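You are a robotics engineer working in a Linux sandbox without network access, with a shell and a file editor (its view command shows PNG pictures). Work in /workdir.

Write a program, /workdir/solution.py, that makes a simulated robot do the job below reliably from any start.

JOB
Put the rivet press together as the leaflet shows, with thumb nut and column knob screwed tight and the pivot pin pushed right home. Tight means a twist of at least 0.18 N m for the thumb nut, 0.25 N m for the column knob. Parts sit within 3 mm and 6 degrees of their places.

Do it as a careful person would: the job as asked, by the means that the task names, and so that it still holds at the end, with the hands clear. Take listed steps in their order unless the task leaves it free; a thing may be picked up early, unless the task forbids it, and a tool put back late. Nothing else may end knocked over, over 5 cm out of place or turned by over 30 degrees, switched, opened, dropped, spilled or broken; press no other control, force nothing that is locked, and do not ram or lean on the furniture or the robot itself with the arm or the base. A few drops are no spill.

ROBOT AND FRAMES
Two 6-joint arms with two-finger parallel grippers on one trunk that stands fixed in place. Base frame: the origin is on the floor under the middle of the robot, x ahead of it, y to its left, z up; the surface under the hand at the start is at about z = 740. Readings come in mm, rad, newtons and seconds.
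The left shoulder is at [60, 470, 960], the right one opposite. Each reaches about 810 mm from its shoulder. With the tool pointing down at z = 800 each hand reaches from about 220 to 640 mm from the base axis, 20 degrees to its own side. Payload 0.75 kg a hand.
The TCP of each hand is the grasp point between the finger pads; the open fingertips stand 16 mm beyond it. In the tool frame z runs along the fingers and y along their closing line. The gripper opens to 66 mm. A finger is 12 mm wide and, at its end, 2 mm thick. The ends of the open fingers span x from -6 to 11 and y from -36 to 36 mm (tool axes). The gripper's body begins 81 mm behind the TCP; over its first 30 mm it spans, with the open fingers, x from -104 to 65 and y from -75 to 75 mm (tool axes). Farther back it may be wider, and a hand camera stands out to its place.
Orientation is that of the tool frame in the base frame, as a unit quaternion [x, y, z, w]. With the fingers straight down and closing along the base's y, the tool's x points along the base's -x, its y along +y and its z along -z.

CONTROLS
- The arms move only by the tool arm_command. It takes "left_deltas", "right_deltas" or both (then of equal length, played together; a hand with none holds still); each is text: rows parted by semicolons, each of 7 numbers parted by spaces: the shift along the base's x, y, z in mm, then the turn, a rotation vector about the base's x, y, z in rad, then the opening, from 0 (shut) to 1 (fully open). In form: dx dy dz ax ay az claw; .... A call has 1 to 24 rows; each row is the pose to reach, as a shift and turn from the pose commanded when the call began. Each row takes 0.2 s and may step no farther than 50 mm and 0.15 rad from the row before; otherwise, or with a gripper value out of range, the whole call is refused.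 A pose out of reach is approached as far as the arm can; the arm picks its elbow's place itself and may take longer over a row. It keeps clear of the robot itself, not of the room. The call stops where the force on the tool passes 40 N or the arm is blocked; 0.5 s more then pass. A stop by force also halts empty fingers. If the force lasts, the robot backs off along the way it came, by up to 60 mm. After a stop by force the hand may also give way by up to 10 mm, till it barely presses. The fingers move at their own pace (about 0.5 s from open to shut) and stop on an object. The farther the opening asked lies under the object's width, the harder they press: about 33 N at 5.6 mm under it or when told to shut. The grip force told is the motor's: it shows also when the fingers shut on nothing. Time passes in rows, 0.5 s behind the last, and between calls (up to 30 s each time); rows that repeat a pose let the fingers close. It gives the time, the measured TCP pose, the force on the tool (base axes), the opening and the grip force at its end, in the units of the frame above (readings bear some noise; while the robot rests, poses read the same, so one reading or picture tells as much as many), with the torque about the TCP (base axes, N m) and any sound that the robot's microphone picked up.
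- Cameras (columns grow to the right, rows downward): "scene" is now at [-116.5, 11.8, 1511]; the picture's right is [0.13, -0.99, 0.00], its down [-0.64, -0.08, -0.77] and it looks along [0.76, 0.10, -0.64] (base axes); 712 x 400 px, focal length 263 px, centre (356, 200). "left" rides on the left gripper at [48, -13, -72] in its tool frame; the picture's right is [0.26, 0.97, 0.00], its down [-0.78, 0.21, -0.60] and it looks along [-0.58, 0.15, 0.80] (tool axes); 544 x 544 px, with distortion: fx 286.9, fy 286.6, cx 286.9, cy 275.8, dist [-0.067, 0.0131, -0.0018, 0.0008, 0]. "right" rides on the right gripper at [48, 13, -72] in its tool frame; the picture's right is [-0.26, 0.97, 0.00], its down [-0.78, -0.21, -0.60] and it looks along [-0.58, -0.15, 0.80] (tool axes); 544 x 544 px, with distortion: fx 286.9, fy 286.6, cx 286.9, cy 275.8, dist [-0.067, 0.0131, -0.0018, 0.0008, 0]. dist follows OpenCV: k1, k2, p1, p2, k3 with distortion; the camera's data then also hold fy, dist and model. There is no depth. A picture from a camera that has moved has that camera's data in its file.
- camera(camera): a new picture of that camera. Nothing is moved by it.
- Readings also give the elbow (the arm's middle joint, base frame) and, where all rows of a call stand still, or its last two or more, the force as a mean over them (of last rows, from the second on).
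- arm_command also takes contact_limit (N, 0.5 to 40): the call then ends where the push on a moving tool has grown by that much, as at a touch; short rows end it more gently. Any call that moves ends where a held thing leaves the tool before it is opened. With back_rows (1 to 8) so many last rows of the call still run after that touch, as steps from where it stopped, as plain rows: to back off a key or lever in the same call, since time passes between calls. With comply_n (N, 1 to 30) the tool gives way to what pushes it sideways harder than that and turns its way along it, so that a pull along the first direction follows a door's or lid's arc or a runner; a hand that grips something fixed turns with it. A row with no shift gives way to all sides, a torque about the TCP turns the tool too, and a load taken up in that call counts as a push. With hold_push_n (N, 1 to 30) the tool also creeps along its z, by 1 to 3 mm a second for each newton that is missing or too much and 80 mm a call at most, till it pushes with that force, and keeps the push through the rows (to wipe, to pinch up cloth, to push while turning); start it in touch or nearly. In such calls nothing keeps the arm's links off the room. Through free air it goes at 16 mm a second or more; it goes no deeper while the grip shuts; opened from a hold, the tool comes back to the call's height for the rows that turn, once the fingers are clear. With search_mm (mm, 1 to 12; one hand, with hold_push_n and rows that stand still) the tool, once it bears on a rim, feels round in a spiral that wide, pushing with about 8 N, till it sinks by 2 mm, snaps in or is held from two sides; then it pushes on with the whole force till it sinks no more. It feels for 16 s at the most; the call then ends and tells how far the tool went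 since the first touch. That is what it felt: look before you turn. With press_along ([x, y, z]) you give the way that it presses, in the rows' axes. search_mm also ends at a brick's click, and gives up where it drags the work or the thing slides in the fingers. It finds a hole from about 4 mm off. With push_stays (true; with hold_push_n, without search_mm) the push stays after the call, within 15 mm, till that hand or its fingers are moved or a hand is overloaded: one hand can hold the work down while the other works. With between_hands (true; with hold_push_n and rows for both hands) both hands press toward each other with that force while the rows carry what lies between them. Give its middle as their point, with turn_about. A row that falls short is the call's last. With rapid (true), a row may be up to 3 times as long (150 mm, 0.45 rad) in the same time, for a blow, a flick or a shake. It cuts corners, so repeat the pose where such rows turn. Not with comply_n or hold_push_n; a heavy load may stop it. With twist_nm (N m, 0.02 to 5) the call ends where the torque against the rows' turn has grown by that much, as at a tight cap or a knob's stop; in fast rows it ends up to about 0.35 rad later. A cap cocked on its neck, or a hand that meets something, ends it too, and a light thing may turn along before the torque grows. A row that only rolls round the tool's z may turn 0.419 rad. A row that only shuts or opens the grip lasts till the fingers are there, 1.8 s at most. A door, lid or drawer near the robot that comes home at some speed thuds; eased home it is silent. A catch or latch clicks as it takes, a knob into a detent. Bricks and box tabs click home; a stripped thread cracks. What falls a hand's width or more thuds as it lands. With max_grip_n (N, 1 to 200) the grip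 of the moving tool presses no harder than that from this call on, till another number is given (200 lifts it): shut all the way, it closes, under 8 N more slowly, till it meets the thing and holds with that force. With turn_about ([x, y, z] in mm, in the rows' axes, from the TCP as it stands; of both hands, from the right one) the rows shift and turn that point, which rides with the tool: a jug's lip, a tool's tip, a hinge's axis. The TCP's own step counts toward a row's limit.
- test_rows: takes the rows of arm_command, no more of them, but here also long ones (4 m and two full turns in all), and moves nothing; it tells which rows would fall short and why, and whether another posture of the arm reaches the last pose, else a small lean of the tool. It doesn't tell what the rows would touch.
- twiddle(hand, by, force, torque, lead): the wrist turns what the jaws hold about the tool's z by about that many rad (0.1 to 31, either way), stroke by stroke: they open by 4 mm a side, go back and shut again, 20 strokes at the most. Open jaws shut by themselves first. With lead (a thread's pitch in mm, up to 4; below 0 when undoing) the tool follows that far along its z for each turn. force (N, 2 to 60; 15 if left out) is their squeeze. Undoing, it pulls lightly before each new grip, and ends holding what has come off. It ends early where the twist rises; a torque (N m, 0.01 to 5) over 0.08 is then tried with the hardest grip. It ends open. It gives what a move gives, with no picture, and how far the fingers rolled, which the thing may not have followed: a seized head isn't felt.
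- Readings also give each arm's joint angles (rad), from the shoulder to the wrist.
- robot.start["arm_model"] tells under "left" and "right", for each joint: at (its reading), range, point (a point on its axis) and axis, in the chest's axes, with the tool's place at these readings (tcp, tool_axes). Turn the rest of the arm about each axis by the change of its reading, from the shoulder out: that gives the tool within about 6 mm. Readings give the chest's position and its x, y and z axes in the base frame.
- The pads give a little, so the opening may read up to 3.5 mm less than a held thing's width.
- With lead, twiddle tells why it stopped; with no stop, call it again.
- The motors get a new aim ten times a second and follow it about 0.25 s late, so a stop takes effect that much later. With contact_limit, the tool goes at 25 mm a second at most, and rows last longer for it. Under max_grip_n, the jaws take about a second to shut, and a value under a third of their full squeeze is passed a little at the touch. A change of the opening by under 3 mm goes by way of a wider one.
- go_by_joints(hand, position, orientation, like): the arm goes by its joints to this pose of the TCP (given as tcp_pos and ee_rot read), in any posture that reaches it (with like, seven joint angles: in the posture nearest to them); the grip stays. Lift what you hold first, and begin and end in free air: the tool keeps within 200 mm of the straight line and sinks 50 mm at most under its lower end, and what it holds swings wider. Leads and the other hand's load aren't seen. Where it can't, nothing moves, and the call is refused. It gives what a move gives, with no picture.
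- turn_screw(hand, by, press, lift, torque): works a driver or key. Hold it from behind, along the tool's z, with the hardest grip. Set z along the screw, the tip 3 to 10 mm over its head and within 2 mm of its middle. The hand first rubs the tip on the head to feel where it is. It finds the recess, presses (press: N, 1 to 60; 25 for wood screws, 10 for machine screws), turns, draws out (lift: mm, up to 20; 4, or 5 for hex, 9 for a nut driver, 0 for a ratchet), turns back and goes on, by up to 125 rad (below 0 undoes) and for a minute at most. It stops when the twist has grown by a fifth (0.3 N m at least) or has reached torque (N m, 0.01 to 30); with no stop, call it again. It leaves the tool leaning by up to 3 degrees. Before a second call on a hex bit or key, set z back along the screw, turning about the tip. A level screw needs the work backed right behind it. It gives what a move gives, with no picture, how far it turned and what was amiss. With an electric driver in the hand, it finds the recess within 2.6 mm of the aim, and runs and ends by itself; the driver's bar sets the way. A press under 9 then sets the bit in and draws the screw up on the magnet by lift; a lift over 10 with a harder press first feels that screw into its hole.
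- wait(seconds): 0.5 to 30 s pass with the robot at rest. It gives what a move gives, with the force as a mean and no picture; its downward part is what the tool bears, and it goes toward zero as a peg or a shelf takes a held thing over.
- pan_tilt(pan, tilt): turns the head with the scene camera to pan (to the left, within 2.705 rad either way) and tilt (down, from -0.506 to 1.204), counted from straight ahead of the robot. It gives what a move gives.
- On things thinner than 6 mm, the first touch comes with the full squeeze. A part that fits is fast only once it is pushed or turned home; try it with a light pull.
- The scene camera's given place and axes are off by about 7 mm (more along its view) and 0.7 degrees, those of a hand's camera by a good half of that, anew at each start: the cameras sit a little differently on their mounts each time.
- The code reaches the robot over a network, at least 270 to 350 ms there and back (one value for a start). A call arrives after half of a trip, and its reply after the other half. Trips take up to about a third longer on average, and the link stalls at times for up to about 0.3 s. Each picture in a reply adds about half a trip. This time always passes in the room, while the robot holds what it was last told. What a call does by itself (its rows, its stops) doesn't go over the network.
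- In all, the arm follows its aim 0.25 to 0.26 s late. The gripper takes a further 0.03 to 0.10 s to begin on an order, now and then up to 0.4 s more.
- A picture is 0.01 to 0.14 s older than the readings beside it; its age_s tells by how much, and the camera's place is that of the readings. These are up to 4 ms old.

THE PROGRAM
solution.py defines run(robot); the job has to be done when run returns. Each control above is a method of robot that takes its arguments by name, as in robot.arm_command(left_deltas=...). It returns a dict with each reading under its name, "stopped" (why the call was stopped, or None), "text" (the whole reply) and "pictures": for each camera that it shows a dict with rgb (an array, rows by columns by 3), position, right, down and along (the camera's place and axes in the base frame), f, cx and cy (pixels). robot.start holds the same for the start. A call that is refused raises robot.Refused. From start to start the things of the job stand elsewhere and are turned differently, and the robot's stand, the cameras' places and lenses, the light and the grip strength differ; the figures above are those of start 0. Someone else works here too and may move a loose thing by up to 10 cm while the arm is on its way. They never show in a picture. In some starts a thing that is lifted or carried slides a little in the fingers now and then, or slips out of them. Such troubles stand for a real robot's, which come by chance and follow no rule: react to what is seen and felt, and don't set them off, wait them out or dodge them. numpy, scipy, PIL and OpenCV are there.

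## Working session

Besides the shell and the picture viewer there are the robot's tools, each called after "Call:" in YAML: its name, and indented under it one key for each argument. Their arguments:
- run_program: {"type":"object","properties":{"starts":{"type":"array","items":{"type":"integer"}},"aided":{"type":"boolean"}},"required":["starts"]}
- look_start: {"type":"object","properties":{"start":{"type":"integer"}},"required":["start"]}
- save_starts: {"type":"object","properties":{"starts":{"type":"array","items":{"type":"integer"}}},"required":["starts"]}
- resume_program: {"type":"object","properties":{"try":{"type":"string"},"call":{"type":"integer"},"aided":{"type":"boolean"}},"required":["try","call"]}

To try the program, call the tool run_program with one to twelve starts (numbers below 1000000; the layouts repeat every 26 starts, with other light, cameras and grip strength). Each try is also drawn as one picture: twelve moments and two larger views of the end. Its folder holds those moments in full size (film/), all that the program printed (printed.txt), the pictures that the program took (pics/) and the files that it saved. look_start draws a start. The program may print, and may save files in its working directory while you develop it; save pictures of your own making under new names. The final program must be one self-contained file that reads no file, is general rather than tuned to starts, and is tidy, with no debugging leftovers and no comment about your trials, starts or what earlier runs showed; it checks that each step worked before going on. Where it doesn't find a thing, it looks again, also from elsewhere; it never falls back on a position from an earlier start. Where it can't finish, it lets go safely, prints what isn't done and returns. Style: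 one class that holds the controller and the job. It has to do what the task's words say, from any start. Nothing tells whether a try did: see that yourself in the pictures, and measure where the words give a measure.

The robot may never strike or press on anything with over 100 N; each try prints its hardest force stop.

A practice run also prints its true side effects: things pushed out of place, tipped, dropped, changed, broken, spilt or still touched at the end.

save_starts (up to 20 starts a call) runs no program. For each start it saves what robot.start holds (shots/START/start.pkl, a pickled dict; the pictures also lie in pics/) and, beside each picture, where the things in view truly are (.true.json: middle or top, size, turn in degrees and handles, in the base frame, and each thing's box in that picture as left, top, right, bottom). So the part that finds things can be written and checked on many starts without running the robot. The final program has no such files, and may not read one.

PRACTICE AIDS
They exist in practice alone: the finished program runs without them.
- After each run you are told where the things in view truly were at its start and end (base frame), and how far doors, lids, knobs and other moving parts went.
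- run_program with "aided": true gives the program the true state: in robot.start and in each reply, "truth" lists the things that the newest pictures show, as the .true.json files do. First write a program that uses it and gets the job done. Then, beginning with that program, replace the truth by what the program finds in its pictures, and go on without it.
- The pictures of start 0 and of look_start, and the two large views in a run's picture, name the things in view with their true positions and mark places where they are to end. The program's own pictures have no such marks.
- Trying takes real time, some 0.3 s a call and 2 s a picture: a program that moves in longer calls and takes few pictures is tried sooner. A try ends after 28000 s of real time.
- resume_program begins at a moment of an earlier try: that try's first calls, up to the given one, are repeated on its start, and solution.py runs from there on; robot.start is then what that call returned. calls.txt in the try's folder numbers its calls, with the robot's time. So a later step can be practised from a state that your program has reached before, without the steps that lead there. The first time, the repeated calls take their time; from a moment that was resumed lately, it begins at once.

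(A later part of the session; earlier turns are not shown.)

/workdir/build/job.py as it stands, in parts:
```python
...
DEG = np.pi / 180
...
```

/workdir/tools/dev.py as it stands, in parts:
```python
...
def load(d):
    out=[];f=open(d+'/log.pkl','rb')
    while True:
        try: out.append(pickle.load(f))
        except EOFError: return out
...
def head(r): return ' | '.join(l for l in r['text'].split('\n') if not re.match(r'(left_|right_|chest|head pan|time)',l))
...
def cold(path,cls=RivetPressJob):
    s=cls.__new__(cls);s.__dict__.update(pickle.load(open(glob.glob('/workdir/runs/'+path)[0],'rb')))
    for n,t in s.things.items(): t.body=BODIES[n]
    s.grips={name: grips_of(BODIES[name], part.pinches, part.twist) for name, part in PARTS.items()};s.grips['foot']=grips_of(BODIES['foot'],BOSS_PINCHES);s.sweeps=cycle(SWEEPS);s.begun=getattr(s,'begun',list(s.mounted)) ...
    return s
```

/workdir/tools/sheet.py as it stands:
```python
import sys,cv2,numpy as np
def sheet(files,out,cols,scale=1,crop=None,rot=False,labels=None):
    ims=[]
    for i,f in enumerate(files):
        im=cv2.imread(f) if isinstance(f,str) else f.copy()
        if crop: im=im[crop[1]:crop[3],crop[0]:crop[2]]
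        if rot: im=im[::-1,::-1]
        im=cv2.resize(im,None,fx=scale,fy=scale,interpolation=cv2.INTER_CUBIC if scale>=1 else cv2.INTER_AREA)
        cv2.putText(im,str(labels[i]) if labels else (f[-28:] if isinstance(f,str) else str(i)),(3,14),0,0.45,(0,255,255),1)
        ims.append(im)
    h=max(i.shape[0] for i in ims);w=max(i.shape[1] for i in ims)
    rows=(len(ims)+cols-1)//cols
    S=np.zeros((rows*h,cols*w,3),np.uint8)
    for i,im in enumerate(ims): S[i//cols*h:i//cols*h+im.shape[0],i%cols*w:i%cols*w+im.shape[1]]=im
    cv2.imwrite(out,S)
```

```bash
cd /workdir && head -c 6000 runs/045_start63/out.txt | cut -c1-200; ls runs/045_start63 | head; ls runs/045_start63/views | wc -l
```

```text
   0     0 take over left
   1     3 take over right
   2     4 SURVEY ['foot', 'die board', 'ram board', 'die', 'guide', 'thumb nut', 'spacer', 'head', 'knob', 'spring', 'ram', 'lever', 'pin']
  39    83 cpu identify 3s
  39    83 cpu identify 3s
  39    83 cpu identify 25s
  39    83 FOUND die:11 guide:10 thumb:10 space:8 head:5 knob:11 sprin:4 ram:7 lever:6 pin:5
  39    83 CHECKPOINT survey39 call 39
  39    83 cpu way 4s
  39    83 WAY from (578+28j) cost 18.2 ['l(417,59,-56)', 'r(358,21,-56)', 'l(287,55,-77)', 'l(272,123,-101)'] ['spacer', 'head']
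  39    83 ASIDE spacer 2.5 l w36 ->(320,275) up0 tilt0
  39    83 PICK spacer l w36 ->(320,275) up0 tilt0 [429.0, 151.0] z[740.0, 804.0] y98.0 t0
  41   117 look l [-0.7 -1.8 -1.0 | -0.0 -0.0 -0.2] ramboa:0.62/1.4 spacer:0.74/1.7 foot:0.69/1.9 ram:0.77/0.1 pin:0.68/1.7
  43   120 look l [0.0 0.7 -0.7 | 0.1 -0.0 0.3] ramboa:0.62/2.5 spacer:0.67/2.2 foot:0.58/1.6 pin:0.62/1.0 ram:0.73/0.9
  47   127 look l [-1.1 -0.2 -0.1 | 0.1 -0.0 -0.1] ramboa:0.61/0.6 spacer:0.52/3.1 foot:0.63/1.5 pin:0.65/0.9 ram:0.79/1.0
  47   127 gap 35.2 inhand [-2.1 0.2 1.2 | 0.8 -0.0 0.6] F [-0.3 -0.1 -3.2]
  49   130 look l [1.5 0.5 -1.0 | 0.2 0.2 0.1] spacer:0.79/0.8 dieboa:0.66/2.8 foot:0.58/1.8 thumbn:0.65/0.6
  51   133 look l [0.1 0.4 0.1 | 0.1 -0.1 0.1] spacer:0.67/0.2 dieboa:0.70/1.7 foot:0.58/1.0 thumbn:0.63/0.9
  57   142 look l [-0.0 -0.1 -0.1 | -0.0 -0.0 -0.0] dieboa:0.61/0.9 spacer:0.75/1.3 foot:0.63/0.6 thumbn:0.66/0.5
  57   142 PUT spacer [0.0 -0.1 0.5 | -0.3 -0.6 0.5] [325.0, 270.0] z[740.0, 804.0] y150.0 t0
  57   142 ASIDE head 2.6 r w32 ->(320,-325) up0 tilt10
  57   142 PICK head r w32 ->(320,-325) up0 tilt10 [354.0, -34.0] z[740.0, 827.0] y11.0 t0
  60   151 look r [0.5 0.9 -0.9 | 0.1 0.1 -0.1] head:0.78/1.5 spacer:0.71/0.6
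  62   154 look r [0.2 0.2 -0.2 | 0.1 0.1 0.0] head:0.74/1.3 spacer:0.73/0.8
  66   160 look r [0.0 0.0 0.1 | 0.2 -0.0 -0.0] head:0.74/0.8 spacer:0.70/1.0
  66   160 gap 31.8 inhand [-0.9 -3.1 -4.1 | -0.0 1.0 0.1] F [ 0.3 -0.3 -7.5]
  69   169 look r [-0.0 0.0 0.0 | 0.0 -0.0 -0.0] head:0.78/0.3
  71   172 look r [-0.0 0.0 0.0 | 0.0 -0.0 0.0] head:0.77/0.1
  77   180 look r [0.3 0.1 -0.2 | 0.0 -0.0 0.0] head:0.72/0.4
  77   180 PUT head [-0.3 0.5 0.2 | 0.1 0.1 -0.0] [318.0, -328.0] z[740.0, 827.0] y-120.0 t0
  77   180 DRAG left [578.5  27.5] [524.5  38.1] tilt 30
  80   190 look l [3.5 -0.1 0.8 | 0.1 0.2 -0.0] foot:0.63/3.2
  82   193 look l [0.7 -0.0 -0.3 | 0.0 -0.1 0.0] foot:0.56/2.0
  85   199 take over left
  86   200 STOP stopped in row 6 (left hand): the held thing left the tool; the commanded pose is now the measured one
  86   200   pulled [-20.    3.9   8.2] F [-5.5  4.7  1. ] lag [18.2 -22.4 1.7 | 0.5 0.7 11.7] gap 0.2
  90   205 look l [-0.1 0.0 0.4 | 0.1 0.1 -0.0] foot:0.57/2.1
  90   205 DRAGGED off [37.0 -6.4 -0.0 | 0.2 0.4 19.5] squeeze 22.7 mis 88.94 [583.0, 70.0] z[740.0, 870.0] y-4.0 t0
  90   205 cpu way 4s
  90   205 WAY from (578+28j) cost 9.1 ['l(428,54,-53)', 'r(377,20,-54)', 'l(297,50,-75)', 'l(271,125,-102)'] []
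  90   205 DRAG left [578.2  27.9] [528.   36.6] tilt 30
  92   211 look l [0.7 0.2 0.6 | -0.0 -0.2 -0.1] foot:0.63/3.6 ram:0.76/0.5
  94   214 look l [-0.1 0.0 -1.0 | 0.0 -0.0 -0.1] foot:0.63/2.5
  97   221 take over left
  98   222 STOP stopped in row 7 (left hand): the held thing left the tool; the commanded pose is now the measured one
  98   222   pulled [-20.1   3.5   8.4] F [-3.1  3.3 -0.1] lag [7.7 -25.8 4.3 | 0.2 0.4 8.5] gap 0.0
 102   227 look l [-0.1 -0.6 0.2 | 0.0 0.1 -0.2] foot:0.58/0.3 ramboa:0.62/1.4
 102   227 DRAGGED off [33.3 -6.3 0.0 | 0.2 0.4 16.9] squeeze 23.3 mis 87.99 [581.0, 69.0] z[740.0, 870.0] y-5.0 t0
 102   227 cpu way 4s
 102   227 WAY from (576+27j) cost 8.9 ['l(421,56,-55)', 'r(376,25,-55)', 'l(280,64,-80)', 'l(271,124,-102)'] []
 102   227 DRAG left [575.9  27. ] [524.2  36.8] tilt 30
 104   233 look l [0.7 0.1 0.0 | -0.1 -0.1 0.0] foot:0.63/2.0
 106   235 look l [0.4 0.2 -0.4 | 0.1 0.0 -0.0] foot:0.57/1.8
 109   242 take over left
 110   243 STOP stopped in row 7 (left hand): the held thing left the tool; the commanded pose is now the measured one
 110   243   pulled [-20.1   3.8   8.4] F [ 1.5 -2.3  0.1] lag [10.4 -26.2 6.4 | 0.0 0.4 9.8] gap 0.0
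 114   248 look l [-0.1 -0.3 0.2 | -0.0 0.2 -0.2] foot:0.57/0.5 ramboa:0.62/1.2
 114   248 DRAGGED off [34.7 -6.1 0.0 | 0.3 0.3 18.1] squeeze 23.2 mis 87.24 [580.0, 69.0] z[740.0, 870.0] y-5.0 t0
 114   248 cpu way 3s
 114   248 WAY from (574+27j) cost 8.7 ['l(424,56,-55)', 'r(379,26,-55)', 'l(292,59,-78)', 'l(270,122,-100)'] []
 114   248 DRAG left [574.3  26.8] [524.2  36.7] tilt 30
 116   254 look l [0.5 0.2 -0.2 | -0.0 -0.1 0.0] foot:0.65/1.7
 118   256 look l [0.3 0.2 -0.2 | 0.2 -0.0 -0.1] foot:0.60/1.9
 121   262 take over left
 122   264 STOP stopped in row 7 (left hand): the held thing left the tool; the commanded pose is now the measured one
 122   264   pulled [-20.1   3.9   8.4] F [ 2.4 -2.6 -0.3] lag [9.1 -25.8 8.0 | 0.1 -0.1 8.1] gap 0.2
 126   269 look l [-0.3 -0.3 0.4 | 0.0 0.1 -0.2] foot:0.59/0.3 ramboa:0.61/1.0 ram:0.64/0.9
 126   269 DRAGGED off [31.9 -6.8 0.1 | 0.3 0.2 16.6] squeeze 23.3 mis 85.38 [577.0, 68.0] z[740.0, 870.0] y-7.0 t0
 126   269 cpu way 3s
 126   269 WAY from (570+26j) cost 8.4 ['l(412,62,-59)', 'r(366,28,-57)', 'l(285,58,-78)', 'l(271,122,-101)'] []
 126   269 DRAG left [570.3  26.1] [517.6  38. ] tilt 30
 128   274 look l [0.6 0.2 -0.1 | -0.0 -0.2 0.0] foot:0.64/1.9
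 130   277 look l [0.3 -0.0 -0.4 | 0.0 -0.1 -0.0] foot:0.60/1.6
 133   283 take over left
 134   284 STOP stopped in row 8 (left hand): the held thing left the tool; the commanded pose is now the measured one
 134   284   pulled [-20.1   4.6   8.2] F [ 1.9 -1.1 -0.5] lag [9.2 -24.4 7.5 | 0.1 0.2 8.6] gap 0.1
 138   289 look l [-0.3 0.1 1.4 | -0.0 0.0 -0.2] foot:0.60/0.6 ramboa:0.60/1.0 ram:0.67/1.3
 138   289 DRAGGED off [32.6 -7.9 0.1 | 0.3 0.2 17.2] squeeze 22.9 mis 82.73 [574.0, 68.0] z[740.0, 870.0] y-9.0 t0
calls.txt
cp_sb156.pkl
cp_sb166.pkl
cp_sb176.pkl
cp_sb185.pkl
cp_sb194.pkl
cp_sb205.pkl
cp_sb215.pkl
cp_survey39.pkl
film
60
```

```bash
cd /workdir && awk '$1>=138' runs/045_start63/out.txt | grep -vE "cpu|take over|CHECK" | cut -c1-170 | head -50; for s in 52 53 54 55 56 57 58 59 60 61 62; do echo == $s; grep -E "DRAGGED|pulled| DRAG " runs/045_start$s/out.txt | awk '{if($3=="DRAG"){a=$0}else if($3=="pulled"){g=$NF}else{print a, "gap",g,$0}}' | sed -E 's/ +/ /g; s/^ ?[0-9]+ [0-9]+ DRAG //; s/ [0-9]+ [0-9]+ DRAGGED//; s/z\[[^]]*\]//; s/mis [0-9.]+//' | cut -c1-170; done
```

```text
 138   289 look l [-0.3 0.1 1.4 | -0.0 0.0 -0.2] foot:0.60/0.6 ramboa:0.60/1.0 ram:0.67/1.3
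 138   289 DRAGGED off [32.6 -7.9 0.1 | 0.3 0.2 17.2] squeeze 22.9 mis 82.73 [574.0, 68.0] z[740.0, 870.0] y-9.0 t0
 138   289 WAY from (565+26j) cost 7.8 ['l(419,58,-57)', 'l(420,33,-49)', 'l(272,79,-83)', 'l(272,126,-100)'] []
 138   289 DRAG left [564.6  25.6] [516.1  36.5] tilt 30
 140   295 look l [0.3 -0.2 -0.6 | -0.1 -0.1 0.0] foot:0.65/1.8
 142   297 look l [0.4 -0.2 -0.3 | 0.1 -0.2 -0.0] foot:0.60/2.2
 146   304 STOP stopped in row 8 (left hand): the held thing left the tool; the commanded pose is now the measured one
 146   304   pulled [-20.2   4.6   8.4] F [-2.6  2.5 -1. ] lag [6.4 -24.0 7.4 | -0.1 0.2 7.8] gap 0.1
 150   310 look l [-0.7 -0.0 -0.3 | 0.1 0.3 -0.2] foot:0.61/0.3 ram:0.69/1.2 ramboa:0.56/0.8
 150   310 DRAGGED off [29.8 -7.0 0.3 | 0.3 0.2 15.4] squeeze 23.2 mis 80.08 [570.0, 67.0] z[740.0, 870.0] y-11.0 t0
 150   310 WAY from (559+25j) cost 7.2 ['l(415,56,-58)', 'r(363,27,-59)', 'l(286,62,-80)', 'l(272,125,-102)'] []
 150   310 DRAG left [558.7  25.2] [510.9  35.5] tilt 20
 152   317 look l [0.6 0.4 0.3 | -0.0 -0.1 0.2] foot:0.59/1.9 ram:0.82/1.3 ramboa:0.60/1.2
 154   320 look l [-0.4 0.5 -0.3 | -0.0 -0.1 0.0] foot:0.53/1.6 ram:0.73/0.6 ramboa:0.63/0.5
 156   324 SETBACK the fingers missed the foot @ ['advance', 'bring_foot', 'drag', 'take_hold']
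 160   335 WAY from (558+25j) cost 7.2 ['l(412,56,-58)', 'r(368,29,-58)', 'l(292,61,-78)', 'l(271,124,-101)'] []
 160   335 DRAG left [558.2  25.1] [509.4  35.5] tilt 20
 162   344 look l [-0.2 0.1 0.0 | 0.1 0.0 0.2] foot:0.55/0.8 ram:0.80/0.9 ramboa:0.64/0.9
 164   346 look l [-0.2 0.5 -0.1 | -0.0 -0.1 0.0] foot:0.54/1.3 ram:0.74/1.0 !ramboa:0.65/0.3
 166   350 SETBACK the fingers missed the foot @ ['advance', 'bring_foot', 'drag', 'take_hold']
 170   361 WAY from (558+25j) cost 7.2 ['l(414,56,-57)', 'r(364,26,-58)', 'l(293,53,-76)', 'l(272,124,-102)'] []
 170   361 DRAG left [557.8  25. ] [509.7  35.2] tilt 20
 172   370 look l [-0.1 0.0 0.0 | 0.1 -0.0 0.1] foot:0.55/0.6 ram:0.81/0.7 ramboa:0.68/0.6
 174   373 look l [-0.3 0.6 -0.2 | -0.0 -0.0 0.1] foot:0.54/2.0 ram:0.75/0.7 ramboa:0.65/0.2
 176   377 SETBACK the fingers missed the foot @ ['advance', 'bring_foot', 'drag', 'take_hold']
 179   386 WAY from (558+25j) cost 7.2 ['l(411,56,-58)', 'r(368,28,-58)', 'l(277,71,-83)', 'l(271,125,-102)'] []
 179   386 DRAG left [557.7  25.1] [508.8  35.3] tilt 20
 181   394 look l [-0.2 0.2 -0.9 | 0.2 0.2 0.1] foot:0.54/1.4 ram:0.80/0.8 ramboa:0.65/0.5
 183   397 look l [0.1 0.2 0.6 | -0.2 -0.2 -0.0] foot:0.52/2.6 ram:0.72/1.8 ramboa:0.64/0.4
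 185   401 SETBACK the fingers missed the foot @ ['advance', 'bring_foot', 'drag', 'take_hold']
 188   410 WAY from (558+25j) cost 7.2 ['l(405,58,-60)', 'r(361,29,-59)', 'l(282,64,-80)', 'l(270,124,-101)'] []
 188   410 DRAG left [557.8  25.1] [506.8  36. ] tilt 20
 190   419 look l [-0.2 0.0 -0.0 | 0.2 0.1 0.1] foot:0.55/0.5 ram:0.79/0.7 ramboa:0.67/0.6
 192   422 look l [0.4 0.2 0.9 | -0.2 -0.1 0.1] foot:0.57/3.3 ram:0.73/2.3 !ramboa:0.63/0.5
 194   426 SETBACK the fingers missed the foot @ ['advance', 'bring_foot', 'drag', 'take_hold']
 198   437 WAY from (558+25j) cost 7.2 ['l(416,55,-57)', 'r(370,29,-58)', 'l(280,61,-79)', 'l(271,123,-102)'] []
 198   437 DRAG left [557.8  25. ] [486.9  40.1] tilt 20
 200   445 look l [-0.6 0.8 -2.1 | 0.4 0.2 -0.1] foot:0.53/2.8 ram:0.78/1.6 ramboa:0.66/1.2
 202   448 look l [0.3 -0.2 1.4 | -0.4 -0.1 0.1] foot:0.49/4.1 ram:0.77/3.0 ramboa:0.65/0.8
 205   453 SETBACK the fingers missed the foot @ ['advance', 'bring_foot', 'drag', 'take_hold']
 209   464 WAY from (558+25j) cost 7.2 ['l(419,56,-57)', 'r(350,11,-57)', 'l(269,119,-99)', 'l(270,121,-100)'] []
 209   464 DRAG left [558.4  24.9] [488.6  40.6] tilt 20
 211   473 look l [-0.2 0.0 0.1 | -0.0 0.0 0.1] foot:0.57/0.4 ram:0.84/0.6 ramboa:0.65/0.5
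 213   476 look l [-0.1 0.5 -0.2 | -0.1 -0.0 0.0] foot:0.57/1.4 ram:0.73/0.6 !ramboa:0.62/0.3
 215   480 SETBACK the fingers missed the foot @ ['advance', 'bring_foot', 'drag', 'take_hold']
 216   481 LIMIT
== 52
left [519.4 43.9] [437.2 71.6] tilt 30 gap 30.8 off [49.7 -10.0 -0.1 | 0.2 0.0 3.8] squeeze 23.9  [526.0, 57.0]  y-92.0 t0
left [486.7 58.2] [415.4 77. ] tilt 20 gap 0.2 off [26.2 -1.6 0.0 | 0.4 -0.1 0.6] squeeze 24.0  [481.0, 70.0]  y-96.0 t0
left [441.5 74.7] [357.1 92.8] tilt 0 gap 0.1 off [52.9 -9.9 -0.1 | 0.4 -0.3 2.1] squeeze 23.6  [449.0, 76.0]  y-97.0 t0
left [409.6 80.9] [340.4 97.4] tilt 0 gap 0.0 off [41.6 -7.3 -0.1 | 0.4 -0.4 0.9] squeeze 24.4  [421.0, 82.0]  y-98.0 t0
left [381.7 89.1] [328. 101.8] tilt 0 gap 0.0 off [18.0 -3.0 -0.3 | 0.4 -0.4 0.1] squeeze 24.0  [384.0, 91.0]  y-99.0 t0
left [345.7 98.5] [276.9 115.1] tilt 0 gap 0.0 off [48.3 -9.8 -0.3 | 0.4 -0.4 0.7] squeeze 24.1  [364.0, 97.0]  y-100.0 t0
left [324.8 104.5] [274.8 117.1] tilt 0 gap 0.1 off [31.4 -6.4 -0.2 | 0.4 -0.5 0.3] squeeze 24.5  [344.0, 102.0]  y-101.0 t0
left [305.8 110.1] [273. 127.1] tilt 0 gap 0.0 off [9.0 -0.8 -0.1 | 0.4 -0.4 0.8] squeeze 24.1  [319.0, 115.0]  y-103.0 t0
== 53
left [595.3 126. ] [557.5 131.6] tilt 30 gap 31.6 off [4.2 4.9 0.2 | 0.0 0.5 -0.5] squeeze 30.5  [547.0, 87.0]  y168.0 t0
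left [562.4 136.3] [513.2 144.2] tilt 20 gap 31.9 off [1.2 3.0 0.2 | -0.2 0.4 2.3] squeeze 30.4  [515.0, 97.0]  y-172.0 t0
left [512.7 147. ] [452.8 126.5] tilt 10 gap 31.8 off [0.5 4.5 0.5 | -0.1 0.4 1.3] squeeze 30.7  [474.0, 87.0]  y-148.0 t0
left [452.6 130.4] [401.9 106.1] tilt 10 gap 31.1 off [-1.6 -1.7 0.6 | -0.1 0.3 4.4] squeeze 30.9  [435.0, 72.0]  y-124.0 t0
left [398.2 101.4] [335.6 114.3] tilt 0 gap 31.1 off [0.3 -1.1 0.7 | 0.1 0.2 0.5] squeeze 31.3  [377.0, 89.0]  y-117.0 t0
left [335.8 112.7] [273. 127.1] tilt 0 gap 31.0 off [2.9 -1.3 0.9 | 0.2 0.3 0.3] squeeze 30.8  [319.0, 106.0]  y-112.0 t0
== 54
right [426.5 -87. ] [ 349.8 -107.1] tilt 0 gap 32.1 off [5.6 -1.3 -0.2 | -0.2 -0.0 0.9] squeeze 33.0  [402.0, -93.0]  y-71.0 t0
right [ 355.6 -109. ] [ 273. -127.1] tilt 0 gap 31.9 off [1.1 -0.3 -0.1 | -0.3 0.1 0.1] squeeze 32.8  [321.0, -114.0]  y-74.0 t0
== 55
right [518.2 2.4] [459.9 -28.7] tilt 30 gap 31.8 off [2.6 -0.2 0.1 | -0.1 -0.2 -0.7] squeeze 24.0  [513.0, -13.0]  y-78.0 t0
right [462.3 -28.3] [422. -40.5] tilt 20 gap 31.7 off [-2.3 -1.8 -0.1 | 0.1 -0.3 0.1] squeeze 23.7  [471.0, -26.0]  y-77.0 t0
right [419.6 -42.5] [368. -57.4] tilt 10 gap 31.5 off [-1.9 -0.9 -0.4 | -0.1 -0.1 -0.9] squeeze 23.7  [417.0, -41.0]  y-77.0 t0
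left [365.9 -57. ] [341.9 -45.4] tilt 10 gap 31.9 off [2.1 0.8 -0.3 | -0.1 -0.1 -1.9] squeeze 24.2  [397.0, -33.0]  y-84.0 t0
right [343.7 -43. ] [308.9 -83.5] tilt 0 gap 31.3 off [4.6 -2.7 -0.4 | 0.3 0.0 2.5] squeeze 24.4  [364.0, -67.0]  y-70.0 t0
right [314.3 -88.4] [ 273. -127.1] tilt 0 gap 31.1 off [2.6 -1.2 -0.6 | 0.1 -0.1 1.7] squeeze 24.0  [323.0, -101.0]  y-62.0 t0
== 56
left [541.2 156.7] [478.1 185.5] tilt 10 gap 30.7 off [7.6 10.3 0.1 | -0.2 0.1 2.1] squeeze 30.2  [461.0, 152.0]  y150.0 t0
left [484.2 196.9] [415.3 215.5] tilt 0 gap 31.9 off [3.1 7.4 0.0 | -0.1 -0.1 0.9] squeeze 29.6  [416.0, 170.0]  y176.0 t0
left [417.6 223. ] [364.2 214.6] tilt 0 gap 32.1 off [0.3 6.7 0.0 | -0.0 -0.0 1.2] squeeze 30.0  [380.0, 170.0]  y-163.0 t0
left [363.5 221.1] [318.3 174.1] tilt 10 gap 31.0 off [-0.2 3.2 0.2 | -0.0 0.0 0.5] squeeze 29.8  [352.0, 136.0]  y-140.0 t0
left [317.8 177. ] [273. 127.1] tilt 0 gap 31.7 off [-1.3 2.3 0.2 | -0.1 -0.0 2.3] squeeze 30.1  [319.0, 105.0]  y-114.0 t0
== 57
right [440.9 -53.6] [370.8 -62. ] tilt 10 gap 31.2 off [2.1 3.8 0.0 | -0.0 0.1 -4.6] squeeze 32.9  [395.0, -14.0]  y-32.0 t0
left [369.5 -56.3] [335.3 -23.1] tilt 10 gap 31.8 off [-3.8 -4.1 0.1 | -0.0 0.1 -1.7] squeeze 32.7  [368.0, 5.0]  y-51.0 t0
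left [330.5 -26. ] [309.6 20.7] tilt 10 gap 31.9 off [-6.5 -6.0 0.1 | 0.0 0.1 -1.6] squeeze 33.4  [348.0, 33.0]  y-70.0 t0
left [302.6 16. ] [282.1 66.1] tilt 0 gap 31.0 off [-0.4 -2.8 0.2 | 0.0 0.1 -1.7] squeeze 33.0  [330.0, 66.0]  y-91.0 t0
left [281.7 64.8] [273. 127.1] tilt 10 gap 31.1 off [3.0 -3.2 0.3 | 0.0 0.1 -2.3] squeeze 32.7  [321.0, 107.0]  y-115.0 t0
== 58
left [554.9 46.7] [504.1 65.8] tilt 30 gap 32.0 off [3.5 -0.1 0.2 | 0.1 0.0 1.7] squeeze 24.9  [551.0, 68.0]  y-93.0 t0
left [507.5 64.1] [429.3 85.1] tilt 20 gap 32.1 off [2.6 0.7 0.3 | 0.2 -0.0 -0.5] squeeze 24.9  [477.0, 84.0]  y-98.0 t0
left [432. 86.1] [352.5 106.6] tilt 0 gap 31.9 off [-4.7 -0.7 0.3 | 0.5 -0.1 0.1] squeeze 24.6  [392.0, 100.0]  y-101.0 t0
left [347.8 105.5] [273. 127.1] tilt 0 gap 31.8 off [3.6 -1.0 0.2 | 0.6 -0.1 0.4] squeeze 25.2  [321.0, 118.0]  y-102.0 t0
== 59
right [528. -88.1] [ 443. -101.1] tilt 20 gap 30.9 off [3.5 -6.0 0.3 | -0.2 0.1 1.1] squeeze 28.0  [498.0, -103.0]  y-90.0 t0
right [ 446.5 -107.9] [443.4 -65.8] tilt 10 gap 31.5 off [-2.1 4.5 0.1 | -0.1 0.1 -4.0] squeeze 28.2  [491.0, -69.0]  y-109.0 t0
right [442.5 -57.9] [386. -80.9] tilt 10 gap 31.6 off [4.6 -2.3 -0.0 | -0.4 -0.1 3.6] squeeze 28.3  [442.0, -83.0]  y-93.0 t0
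right [390.3 -86.2] [ 331.7 -106.7] tilt 0 gap 31.0 off [1.4 -1.9 -0.1 | -0.3 -0.1 1.6] squeeze 27.7  [385.0, -99.0]  y-84.0 t0
right [ 333.1 -109.7] [ 273. -127.1] tilt 0 gap 31.0 off [1.6 -0.9 -0.1 | -0.3 -0.1 1.7] squeeze 28.3  [326.0, -115.0]  y-79.0 t0
== 60
right [531.3 -72.9] [445.2 -91. ] tilt 30 gap 30.8 off [0.7 -5.6 0.4 | -0.2 0.1 0.3] squeeze 33.3  [496.0, -93.0]  y-87.0 t0
right [446. -96.8] [ 359. -106.] tilt 0 gap 31.8 off [3.2 -1.6 0.6 | -0.3 0.1 0.6] squeeze 33.1  [412.0, -103.0]  y-85.0 t0
right [ 362.3 -107.9] [ 273. -127.1] tilt 0 gap 31.7 off [2.4 -0.2 0.8 | -0.4 0.2 0.2] squeeze 32.6  [325.0, -119.0]  y-82.0 t0
== 61
right [470.4 -49.5] [431.3 1.7] tilt 20 gap 31.9 off [30.1 -20.2 -0.2 | 0.1 -0.1 -9.2] squeeze 23.2  [419.0, -26.0]  y95.0 t0
right [462.7 -26.4] [425.9 15.4] tilt 20 gap 31.9 off [26.4 -12.9 -0.1 | 0.1 -0.1 -7.7] squeeze 22.9  [412.0, -11.0]  y105.0 t0
left [454.4 -3.9] [397.8 47.6] tilt 30 gap 30.9 off [8.6 4.6 -0.5 | 0.5 -0.2 2.9] squeeze 22.8  [372.0, 23.0]  y134.0 t0
left [404.6 53.9] [354.2 84.4] tilt 0 gap 31.7 off [5.8 7.3 -0.5 | 0.3 -0.2 1.7] squeeze 22.7  [342.0, 48.0]  y156.0 t0
left [358.5 92.1] [358.5 167.3] tilt 0 gap 0.0 off [-4.3 -35.3 -0.5 | 0.3 0.1 0.2] squeeze 22.8  [344.0, 85.0]  y165.0 t0
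left [354. 132.] [355.9 224.8] tilt 0 gap 0.1 off [-5.9 -52.0 -0.2 | 0.1 0.1 0.6] squeeze 23.4  [345.0, 126.0]  y172.0 t0
left [349.6 172.8] [352.9 243.2] tilt 0 gap 0.2 off [-4.7 -28.6 -0.1 | -0.0 0.1 -0.4] squeeze 23.3  [345.0, 167.0]  y174.0 t0
left [348.6 214.6] [356.1 313.6] tilt 0 gap 0.0 off [-8.3 -75.5 -0.1 | -0.1 0.0 0.1] squeeze 23.1  [346.0, 190.0]  y175.0 t0
left [347.7 238.2] [350.3 322.1] tilt 0 gap 0.0 off [-3.7 -48.9 -0.3 | -0.2 -0.0 -0.2] squeeze 22.5  [345.0, 225.0]  y176.0 t0
left [346.7 273.3] [332.8 332.4] tilt 0 gap 30.5 off [-2.1 -2.0 -0.5 | -0.3 -0.1 2.0] squeeze 22.7  [334.0, 282.0]  y-176.0 t0
left [329. 330.5] [288.4 321.2] tilt 0 gap 31.8 off [-1.5 4.2 -0.6 | 0.0 -0.1 1.9] squeeze 22.9  [305.0, 279.0]  y-160.0 t0
left [285.3 324.9] [281.2 259. ] tilt 10 gap 31.9 off [-4.9 -3.7 -0.7 | 0.0 -0.2 3.7] squeeze 22.8  [305.0, 214.0]  y-145.0 t0
left [273.5 253.5] [273.3 190.3] tilt 0 gap 0.0 off [-7.9 1.3 -0.9 | 0.1 -0.2 0.6] squeeze 22.7  [307.0, 161.0]  y-129.0 t0
left [264.9 191.1] [273. 127.1] tilt 0 gap 0.5 off [-15.6 20.1 -0.5 | 0.1 -0.3 -4.6] squeeze 23.0  [308.0, 131.0]  y-115.0 t0
== 62
left [350.2 96.4] [273. 127.1] tilt 0 gap 32.0 off [3.2 -1.3 0.2 | -0.0 -0.0 -0.1] squeeze 33.2  [319.0, 103.0]  y-115.0 t0
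```

```bash
cd /workdir && cat > /tmp/q1.py <<'E'
from dev import *
L=load('runs/045_start63')
for i,(n,k,r) in enumerate(L):
    if i in (83,84,85,95,96,97,143,144,145,155,156,157,165,166,175,176):
        print(i,n,len(k.get('left_deltas','').split(';')),r.get('left_tcp_pos'),r.get('left_finger_gap'),r.get('left_grasp_force'),r.get('left_ft_force'),r.get('stopped'))
E
PYTHONPATH=tools python3 /tmp/q1.py; cat tools/show.py; python3 tools/show.py 045_start63 f63 foot 200 1 3 94 142 154 2>&1 | tail -2
```

```text
import sys;sys.path[:0]=['/workdir/tools']
from dev import *
# show.py rundir out thing half scale cols n1 n2 ...   (thing '-' = whole picture; prefix '+' = no overlay)
run,out,thing,half,scale,cols=sys.argv[1:7];ims=[];labs=[]
plain=thing.startswith('+');thing=thing.lstrip('+').replace('_',' ')
for n in sys.argv[7:]:
    v=loadview(glob.glob(f'/workdir/runs/{run}*/views/{int(n):04d}.pkl')[0]);th=v.d['things']
    c=apply(th[thing],BODIES[thing].middle) if thing in th else None
    ims.append(overlay(v,[] if plain else [(BODIES[k],T) for k,T in th.items()],float(scale),c,int(half)));labs.append(n+v.d['hand'][0])
sheet(ims,'/workdir/v/'+out+'.png',int(cols),labels=labs)Traceback (most recent call last):
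  File "/tmp/q1.py", line 1, in <module>
    from dev import *
  File "/workdir/tools/dev.py", line 4, in <module>
    from job import *
  File "/workdir/build/job.py", line 10, in <module>
    import cv2
ModuleNotFoundError: No module named 'cv2'
```

```bash
cd /workdir && echo $PYTHONPATH; sed -i '1i import sys;sys.path[:0]=["/workdir/tools"]' /tmp/q1.py; python3 /tmp/q1.py
```

```text
83 arm_command 5 [569.4, 21.7, 791.9] 46.4 0.0 [-6.5, 7.5, 0.1] None
84 arm_command 2 [569.8, 22.0, 791.9] 31.2 22.7 [-6.9, 6.8, 0.9] None
85 arm_command 12 [536.1, 12.2, 795.5] 0.2 18.0 [-5.2, 5.1, 0.6] stopped in row 6 (left hand): the held thing left the tool; the commanded pose is now the measured one
95 arm_command 6 [569.4, 19.4, 792.3] 46.4 0.0 [-6.2, 6.1, 0.0] None
96 arm_command 2 [571.0, 21.3, 792.0] 31.1 23.3 [-4.5, 4.0, 3.8] None
97 arm_command 12 [529.4, 6.4, 796.8] 0.0 17.6 [-5.2, 5.3, 1.5] stopped in row 7 (left hand): the held thing left the tool; the commanded pose is now the measured one
143 arm_command 5 [557.3, 19.7, 792.7] 46.5 0.0 [-5.8, 5.1, 0.9] None
144 arm_command 2 [558.3, 20.7, 792.2] 30.8 23.2 [-7.4, 6.9, 2.9] None
145 arm_command 12 [518.0, 9.7, 800.8] 0.1 11.0 [-4.8, 5.1, 0.2] stopped in row 8 (left hand): the held thing left the tool; the commanded pose is now the measured one
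155 arm_command 6 [560.2, 12.8, 818.9] 45.4 0.1 [-13.2, 10.6, 2.7] None
156 arm_command 2 [557.6, 13.7, 808.5] 0.1 17.8 [-3.5, 3.3, 2.0] None
157 arm_command 2 [557.6, 13.6, 808.7] 13.9 0.0 [-7.3, 5.9, 2.5] None
165 arm_command 6 [559.5, 14.1, 812.6] 45.9 0.1 [-11.2, 9.1, 1.9] None
166 arm_command 2 [558.4, 14.9, 806.4] 0.0 15.5 [-4.5, 4.9, 1.6] None
175 arm_command 6 [561.6, 12.5, 821.9] 46.1 0.1 [-10.9, 9.4, 3.1] None
176 arm_command 2 [562.0, 12.1, 824.7] 0.0 16.6 [-2.8, 2.3, 3.4] None
```

View /workdir/v/f63.png

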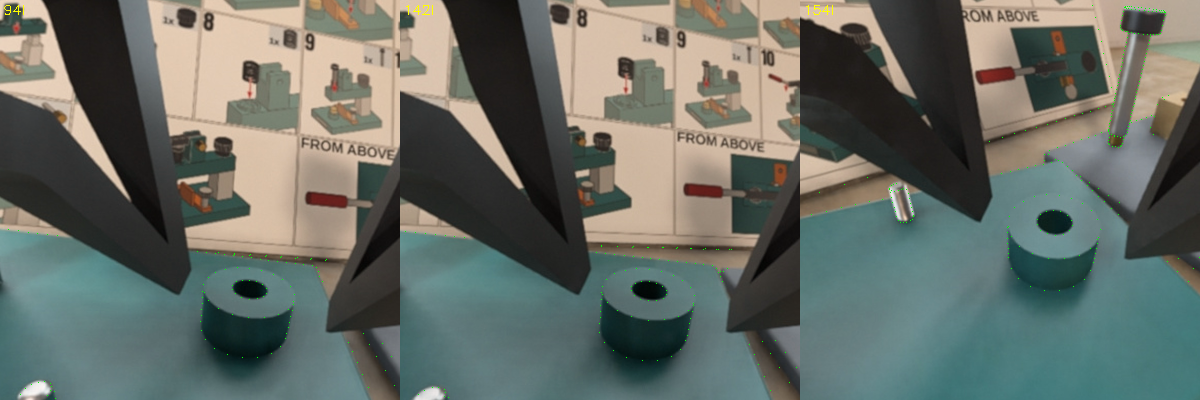

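```bash
cd /workdir && cat > /tmp/q1.py <<'E'
import sys;sys.path[:0]=["/workdir/tools"]
from dev import *
np.set_printoptions(precision=3)
L=load('runs/045_start63')
for i,(n,k,r) in enumerate(L):
    if i in (83,84,85,141,143,144,145,151,153,155,156,163,165,166):
        print(i,n,r.get('left_tcp_pos'),r.get('left_joint angles'),head(r)[:150],k.get('left_deltas','').split(';')[-1])
j=cold('045_start63/cp_sb156.pkl')
for n in('foot','ram board','die board','leaflet'):
    T=j.things[n].T;print(n,T[:3,3],np.arctan2(T[1,0],T[0,0])/DEG)
print(j.hands[0].error[:12])
E
python3 /tmp/q1.py; cat src/c_arm.py | sed -n 1,137p
```

```text
83 arm_command [569.4, 21.7, 791.9] [0.77, 1.094, 0.0, 0.749, -0.229, 0.81, 0.56] left joints allow a turn about the tool's z of: [3.491, -2.443]  3.83968 0.77684 -9.79425 0.00210 0.01303 0.00195 0.69697
84 arm_command [569.8, 22.0, 791.9] [0.77, 1.094, 0.0, 0.747, -0.23, 0.812, 0.56] left joints allow a turn about the tool's z of: [3.491, -2.443]  -0.00000 0.00000 -0.00000 0.00000 0.00000 0.00000 0.00000
85 arm_command [536.1, 12.2, 795.5] [0.803, 0.983, 0.0, 0.96, -0.188, 0.693, 0.459] left joints allow a turn about the tool's z of: [3.491, -2.618] | stopped in row 6 (left hand): the held thing left the tool; the commanded pose is no  -71.56828 -5.09941 14.59717 -0.00851 -0.04148 -0.35632 0.00000
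141 arm_command [551.6, 20.6, 801.1] [0.78, 0.998, 0.0, 0.911, -0.199, 0.724, 0.478] left joints allow a turn about the tool's z of: [3.491, -2.443]  12.70156 -5.88427 -24.33613 0.00280 0.00401 -0.00358 0.69697
143 arm_command [557.3, 19.7, 792.7] [0.773, 1.035, 0.0, 0.867, -0.194, 0.73, 0.468] left joints allow a turn about the tool's z of: [3.491, -2.618]  5.28433 -1.24935 -8.78292 -0.00187 0.00160 -0.00098 0.69697
144 arm_command [558.3, 20.7, 792.2] [0.771, 1.037, 0.0, 0.862, -0.192, 0.735, 0.463] left joints allow a turn about the tool's z of: [3.491, -2.618]  0.00000 -0.00000 0.00000 0.00000 0.00000 -0.00000 0.00000
145 arm_command [518.0, 9.7, 800.8] [0.808, 0.913, 0.0, 1.084, -0.12, 0.609, 0.304] left joints allow a turn about the tool's z of: [3.316, -2.793] | stopped in row 8 (left hand): the held thing left the tool; the commanded pose is no  -63.81350 -5.52912 24.82615 -0.01382 -0.05033 -0.32801 0.00000
151 arm_command [551.0, 29.9, 834.6] [0.684, 1.026, 0.0, 0.703, 0.176, 1.03, -0.367] left joints allow a turn about the tool's z of: [2.618, -3.316]  49.96842 12.09110 -34.39192 0.13572 0.08586 -0.39731 0.69697
153 arm_command [554.6, 21.9, 807.6] [0.693, 1.124, 0.0, 0.597, 0.171, 1.045, -0.353] left joints allow a turn about the tool's z of: [2.618, -3.316]  2.00415 -10.05868 -27.33932 0.00743 0.00613 -0.00089 0.69697
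155 arm_command [560.2, 12.8, 818.9] [0.696, 1.159, 0.0, 0.497, 0.168, 1.079, -0.347] left joints allow a turn about the tool's z of: [2.618, -3.316]  1.53535 -4.96006 -11.19287 -0.00128 0.00403 -0.00486 0.69697
156 arm_command [557.6, 13.7, 808.5] [0.698, 1.166, 0.0, 0.515, 0.169, 1.066, -0.346] left joints allow a turn about the tool's z of: [2.618, -3.316]  0.00000 0.00000 -0.00000 0.00000 -0.00000 -0.00000 0.00000
163 arm_command [553.2, 22.4, 804.7] [0.689, 1.133, 0.0, 0.588, 0.18, 1.056, -0.358] left joints allow a turn about the tool's z of: [2.618, -3.316]  8.31027 -12.42776 -3.61389 -0.02723 -0.02222 0.00282 0.69697
165 arm_command [559.5, 14.1, 812.6] [0.696, 1.162, 0.0, 0.51, 0.169, 1.072, -0.346] left joints allow a turn about the tool's z of: [2.618, -3.316]  3.07703 -4.76649 -8.92046 0.00088 -0.00753 -0.00166 0.69697
166 arm_command [558.4, 14.9, 806.4] [0.696, 1.168, 0.0, 0.52, 0.169, 1.061, -0.346] left joints allow a turn about the tool's z of: [2.618, -3.316]  -0.00000 0.00000 0.00000 0.00000 -0.00000 -0.00000 0.00000
foot [567.067  74.49  740.168] -10.437132822474345
ram board [ 542.482 -163.928  740.42 ] -89.39221372230388
die board [524.976 338.23  739.608] -85.51948692841772
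leaflet [683.279  29.153 742.092] 3.133900121250923
[-0.009  0.003  0.004  0.073  0.039 -0.058 -0.415  1.914  5.765  1.11  -1.487  2.724]
from b_see import *


# ---------------------------------------------------------------- arms

SHOULDER = np.array([60.0, 470.0, 960.0])
UPPER_ARM, FOREARM, TOOL_LENGTH = np.array([60.0, 0.0, 300.0]), 300.0, 199.7
FLANGE = np.array([[0, 0, 1], [0, 1, 0], [-1, 0, 0.0]])
# The joints are the waist, shoulder, elbow, forearm roll, wrist pitch and wrist roll, kept off their stops.
JOINTS_LOW = np.array([-2.0, -1.2, 0.44, -2.2, 0.2, -2.9])
JOINTS_HIGH = np.array([2.0, 1.19, 2.7, 2.2, 2.05, 2.9])
JOINT_STIFFNESS = np.array([150.0, 300.0, 300.0, 150.0, 170.0, 100.0])  # N m / rad
JOINT_FRICTION = np.array([3.0, 19.0, 9.0, 3.0, 4.5, 4.0]) / 1000  # how far a joint trails its aim
JOINT_SAG = np.array([0.0, -18.0, -6.0, 0.0, -3.0, 0.0]) / 1000  # how far its aim has to lead it against its weight
STEADY_BEND = 1.1  # an elbow that is straighter than this makes the hand unsteady
SHOULDER_TORQUE, GRAVITY = 11.7, 9.81
DOWN = np.diag([-1.0, 1.0, -1.0])


def links(shoulder, q):
    """The tool's pose at these joint angles, and a point and the direction of each joint's axis."""
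    waist = turn(EZ * q[0])
    elbow = shoulder + waist @ turn(EY * q[1]) @ UPPER_ARM
    forearm = waist @ turn(EY * (q[1] + q[2] - np.pi / 2))
    wrist = elbow + FOREARM * forearm[:, 0]
    pitched = forearm @ turn(EX * q[3]) @ turn(EY * q[4])
    return Record(tool=pose(wrist + TOOL_LENGTH * pitched[:, 0], pitched @ turn(EX * q[5]) @ FLANGE),
                  points=np.array([shoulder, shoulder, elbow, wrist, wrist, wrist]),
                  axes=np.array([EZ, waist[:, 1], waist[:, 1], forearm[:, 0], pitched[:, 1], pitched[:, 0]]))


def joint_angles(shoulder, T):
    """Joint angles for one tool pose or a stack; out of reach the elbow comes out stretched."""
    x, y, z = np.moveaxis(T[..., :3, 3] - TOOL_LENGTH * T[..., :3, 2] - shoulder, -1, 0)
    upper, crank = norm(UPPER_ARM), np.arctan2(UPPER_ARM[0], UPPER_ARM[2])
    waist = np.arctan2(y, x)
    bend = np.arccos(np.clip((x * x + y * y + z * z - upper ** 2 - FOREARM ** 2) / (2 * upper * FOREARM), -1, 1))
    lean = np.arctan2(np.hypot(x, y), z) - np.arctan2(FOREARM * np.sin(bend), upper + FOREARM * np.cos(bend))
    M = (spun(EY, np.pi / 2 - lean - bend) @ spun(EZ, -waist) @ T)[..., :3, :3] @ FLANGE.T
    return np.stack([waist, lean - crank, bend + crank, np.arctan2(M[..., 1, 0], -M[..., 2, 0]),
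                     np.arccos(np.clip(M[..., 0, 0], -1, 1)), np.arctan2(M[..., 0, 1], M[..., 0, 2])], -1)


def strain(q):
    """How awkward a posture is: 0 at ease, growing toward the limits, inf beyond them."""
    margin = np.minimum(q - JOINTS_LOW, JOINTS_HIGH - q)
    cost = (np.maximum(1 - margin / 0.35, 0) ** 2).sum(-1) + 0.15 * q[..., 3] ** 2 + 0.03 * q[..., 5] ** 2
    return np.where(margin.min(-1) > 0, cost, np.inf)


def shoulder_reserve(q, mass):
    """How much more torque (N m) the shoulder has than it needs to raise the arm with a load, for a stack too."""
    lean, slope = q[..., 1], q[..., 1] + q[..., 2] - np.pi / 2
    elbow = UPPER_ARM[2] * np.sin(lean) + UPPER_ARM[0] * np.cos(lean)
    wrist = elbow + FOREARM * np.cos(slope)
    tool = wrist + TOOL_LENGTH * (np.cos(slope) * np.cos(q[..., 4]) - np.sin(slope) * np.sin(q[..., 4]) * np.cos(q[..., 3]))
    return SHOULDER_TORQUE - (0.75 * elbow + 0.6 * wrist + (0.6 + mass) * tool) * GRAVITY / 1000


def leverage(arm, point):
    """How a point of the tool moves and turns with each joint (6 x 6)."""
    return np.c_[cross(arm.axes, point - arm.points), arm.axes].T


# ---------------------------------------------------------------- hands

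FULL_GAP = 66.0
PAD = np.array([2.7, 0.0, 12.0])  # where the fingers pinch, in the tool frame
LEFT_CAMERA = pose((48.2, -12.75, -71.9), turn(turn_vector([[0.2557, -0.776, -0.5768], [0.9668, 0.2052, 0.1528],
                                                            [0, -0.5966, 0.8025]])))
RIGHT_CAMERA = np.diag([1, -1, 1, 1.0]) @ LEFT_CAMERA @ np.diag([-1, 1, 1, 1.0])
# A finger's straight edges and its solids, with the jaws shut; the other finger is its mirror image.
FINGER_LINES = np.array([[(7.5, 0.0, 16.8), (-2.1, 0.0, 16.5)], [(-2.2, 0.0, 15.8), (-26.1, 6.6, -50.6)],
                         [(7.6, 1.8, 17.8), (17.6, 23.1, -31.8)], [(1.6, 1.9, -0.8), (-17.4, 7.0, -54.0)]])
FINGER = [solid(corners) for corners in (
    [(7.6, 0, 16.5), (-2.2, 0, 16.5), (7.6, 1.6, 16.5), (-2.2, 1.6, 16.5), (-27.5, 7, -50), (-25.5, 7, -57),
     (17.5, 6, -36), (16.5, 25, -32), (17.5, 8, -58)],
    [(17.5, 6, -36), (16.5, 25, -32), (26.5, 6, -47), (28.5, 7, -53), (24.5, 7, -59), (24.5, 28, -45),
     (26.5, 28, -52), (22.5, 28, -58)],
    [(19.5, 7, -56), (-19.5, 7, -56), (19.5, 7, -80), (-19.5, 7, -80), (19.5, 28, -56), (19.5, 28, -80)])]
# The rail, the camera, the housing on the back of the hand and the wrist.
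PALM = [solid([(x, y, z) for x in xs for y in ys for z in zs]) for xs, ys, zs in (
    ((-23, 23), (-76, 76), (-100, -70)), ((23, 65), (-26, 26), (-105, -69)), ((-105, -23), (-25, 25), (-140, -84)),
    ((-40, 40), (-42, 42), (-225, -100)))]


def skin_of(solids):
    """Points on the solids of a hand, closest together toward the fingertips."""
    weights = np.array([(i, j, 32 - i - j) for i in range(33) for j in range(33 - i)]) / 32
    points = np.vstack([s.corners for s in solids] + [weights @ face for s in solids for face in s.faces])
    cell = np.select([points[:, 2] > -4, points[:, 2] > -40, points[:, 2] > -68], [3.0, 6.0, 10.0], 15.0)
    first = np.unique(np.c_[np.floor(points / cell[:, None]), cell], axis=0, return_index=True)[1]
    return points[first]


FINGER_SKIN, PALM_SKIN = skin_of(FINGER), skin_of(PALM)


def finger_frames(gap):
    return [pose(EY * side * gap / 2, np.diag([1, side, 1])) for side in (1, -1)]


def hand_skin(gap):
    """Points on the hand (tool frame), and the extra berth that each needs for its distance from the pads."""
    points = np.vstack([apply(T, FINGER_SKIN) for T in finger_frames(gap)] + [PALM_SKIN])
    return points, 0.05 * np.maximum(PAD[2] - 10 - points[:, 2], 0)


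def hand_solids(tool, gap):
    return [(s, tool @ T) for T in finger_frames(gap) for s in FINGER] + [(s, tool) for s in PALM]


def mask_fingers(view, tool, gap):
    covered = np.zeros(view.clear.shape, np.uint8)
    for part, T in hand_solids(tool, gap)[:2 * len(FINGER)]:
        pixels = np.clip(project(view, apply(T, part.corners))[0], -3000, 3000)
        cv2.fillConvexPoly(covered, cv2.convexHull(np.rint(pixels).astype(np.int32)), 1)
    view.clear = cv2.dilate(covered, np.ones((9, 9), np.uint8)) == 0


def camera_mount(view, nominal, gap):
    """Where a camera really sits on its hand, from the edges of the fingers in its picture."""
    along = np.linspace(0.06, 0.94, 30)[:, None]
    lines = [apply(T, a + (b - a) * along[::4 if norm(b - a) < 20 else 1])
             for a, b in FINGER_LINES for T in finger_frames(gap)]
    points = np.vstack(lines)
    tangents = np.vstack([np.tile(unit(line[-1] - line[0]), (len(line), 1)) for line in lines])
    prior = np.diag([1 / 2.5 ** 2] * 3 + [1 / 0.005 ** 2] * 3)
    view.T = nominal
    for spread in np.repeat([12, 8, 5, 3, 2, 1, 1, 0.7], 2):
        pixels, depth, normal, slope = trace(view, points, tangents)
        offset, trust = edge_offsets(view, pixels, normal, spread)
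        weight = 0.3 * trust * in_sight(view, pixels, depth) / spread ** 2
        J = -np.c_[slope, cross(points - view.T[:3, 3], slope)]
        view.T = nudged(view.T, np.linalg.solve(prior + J.T @ (J * weight[:, None]),
                                                prior @ difference(nominal, view.T) + J.T @ (weight * offset)))
    return view.T
```

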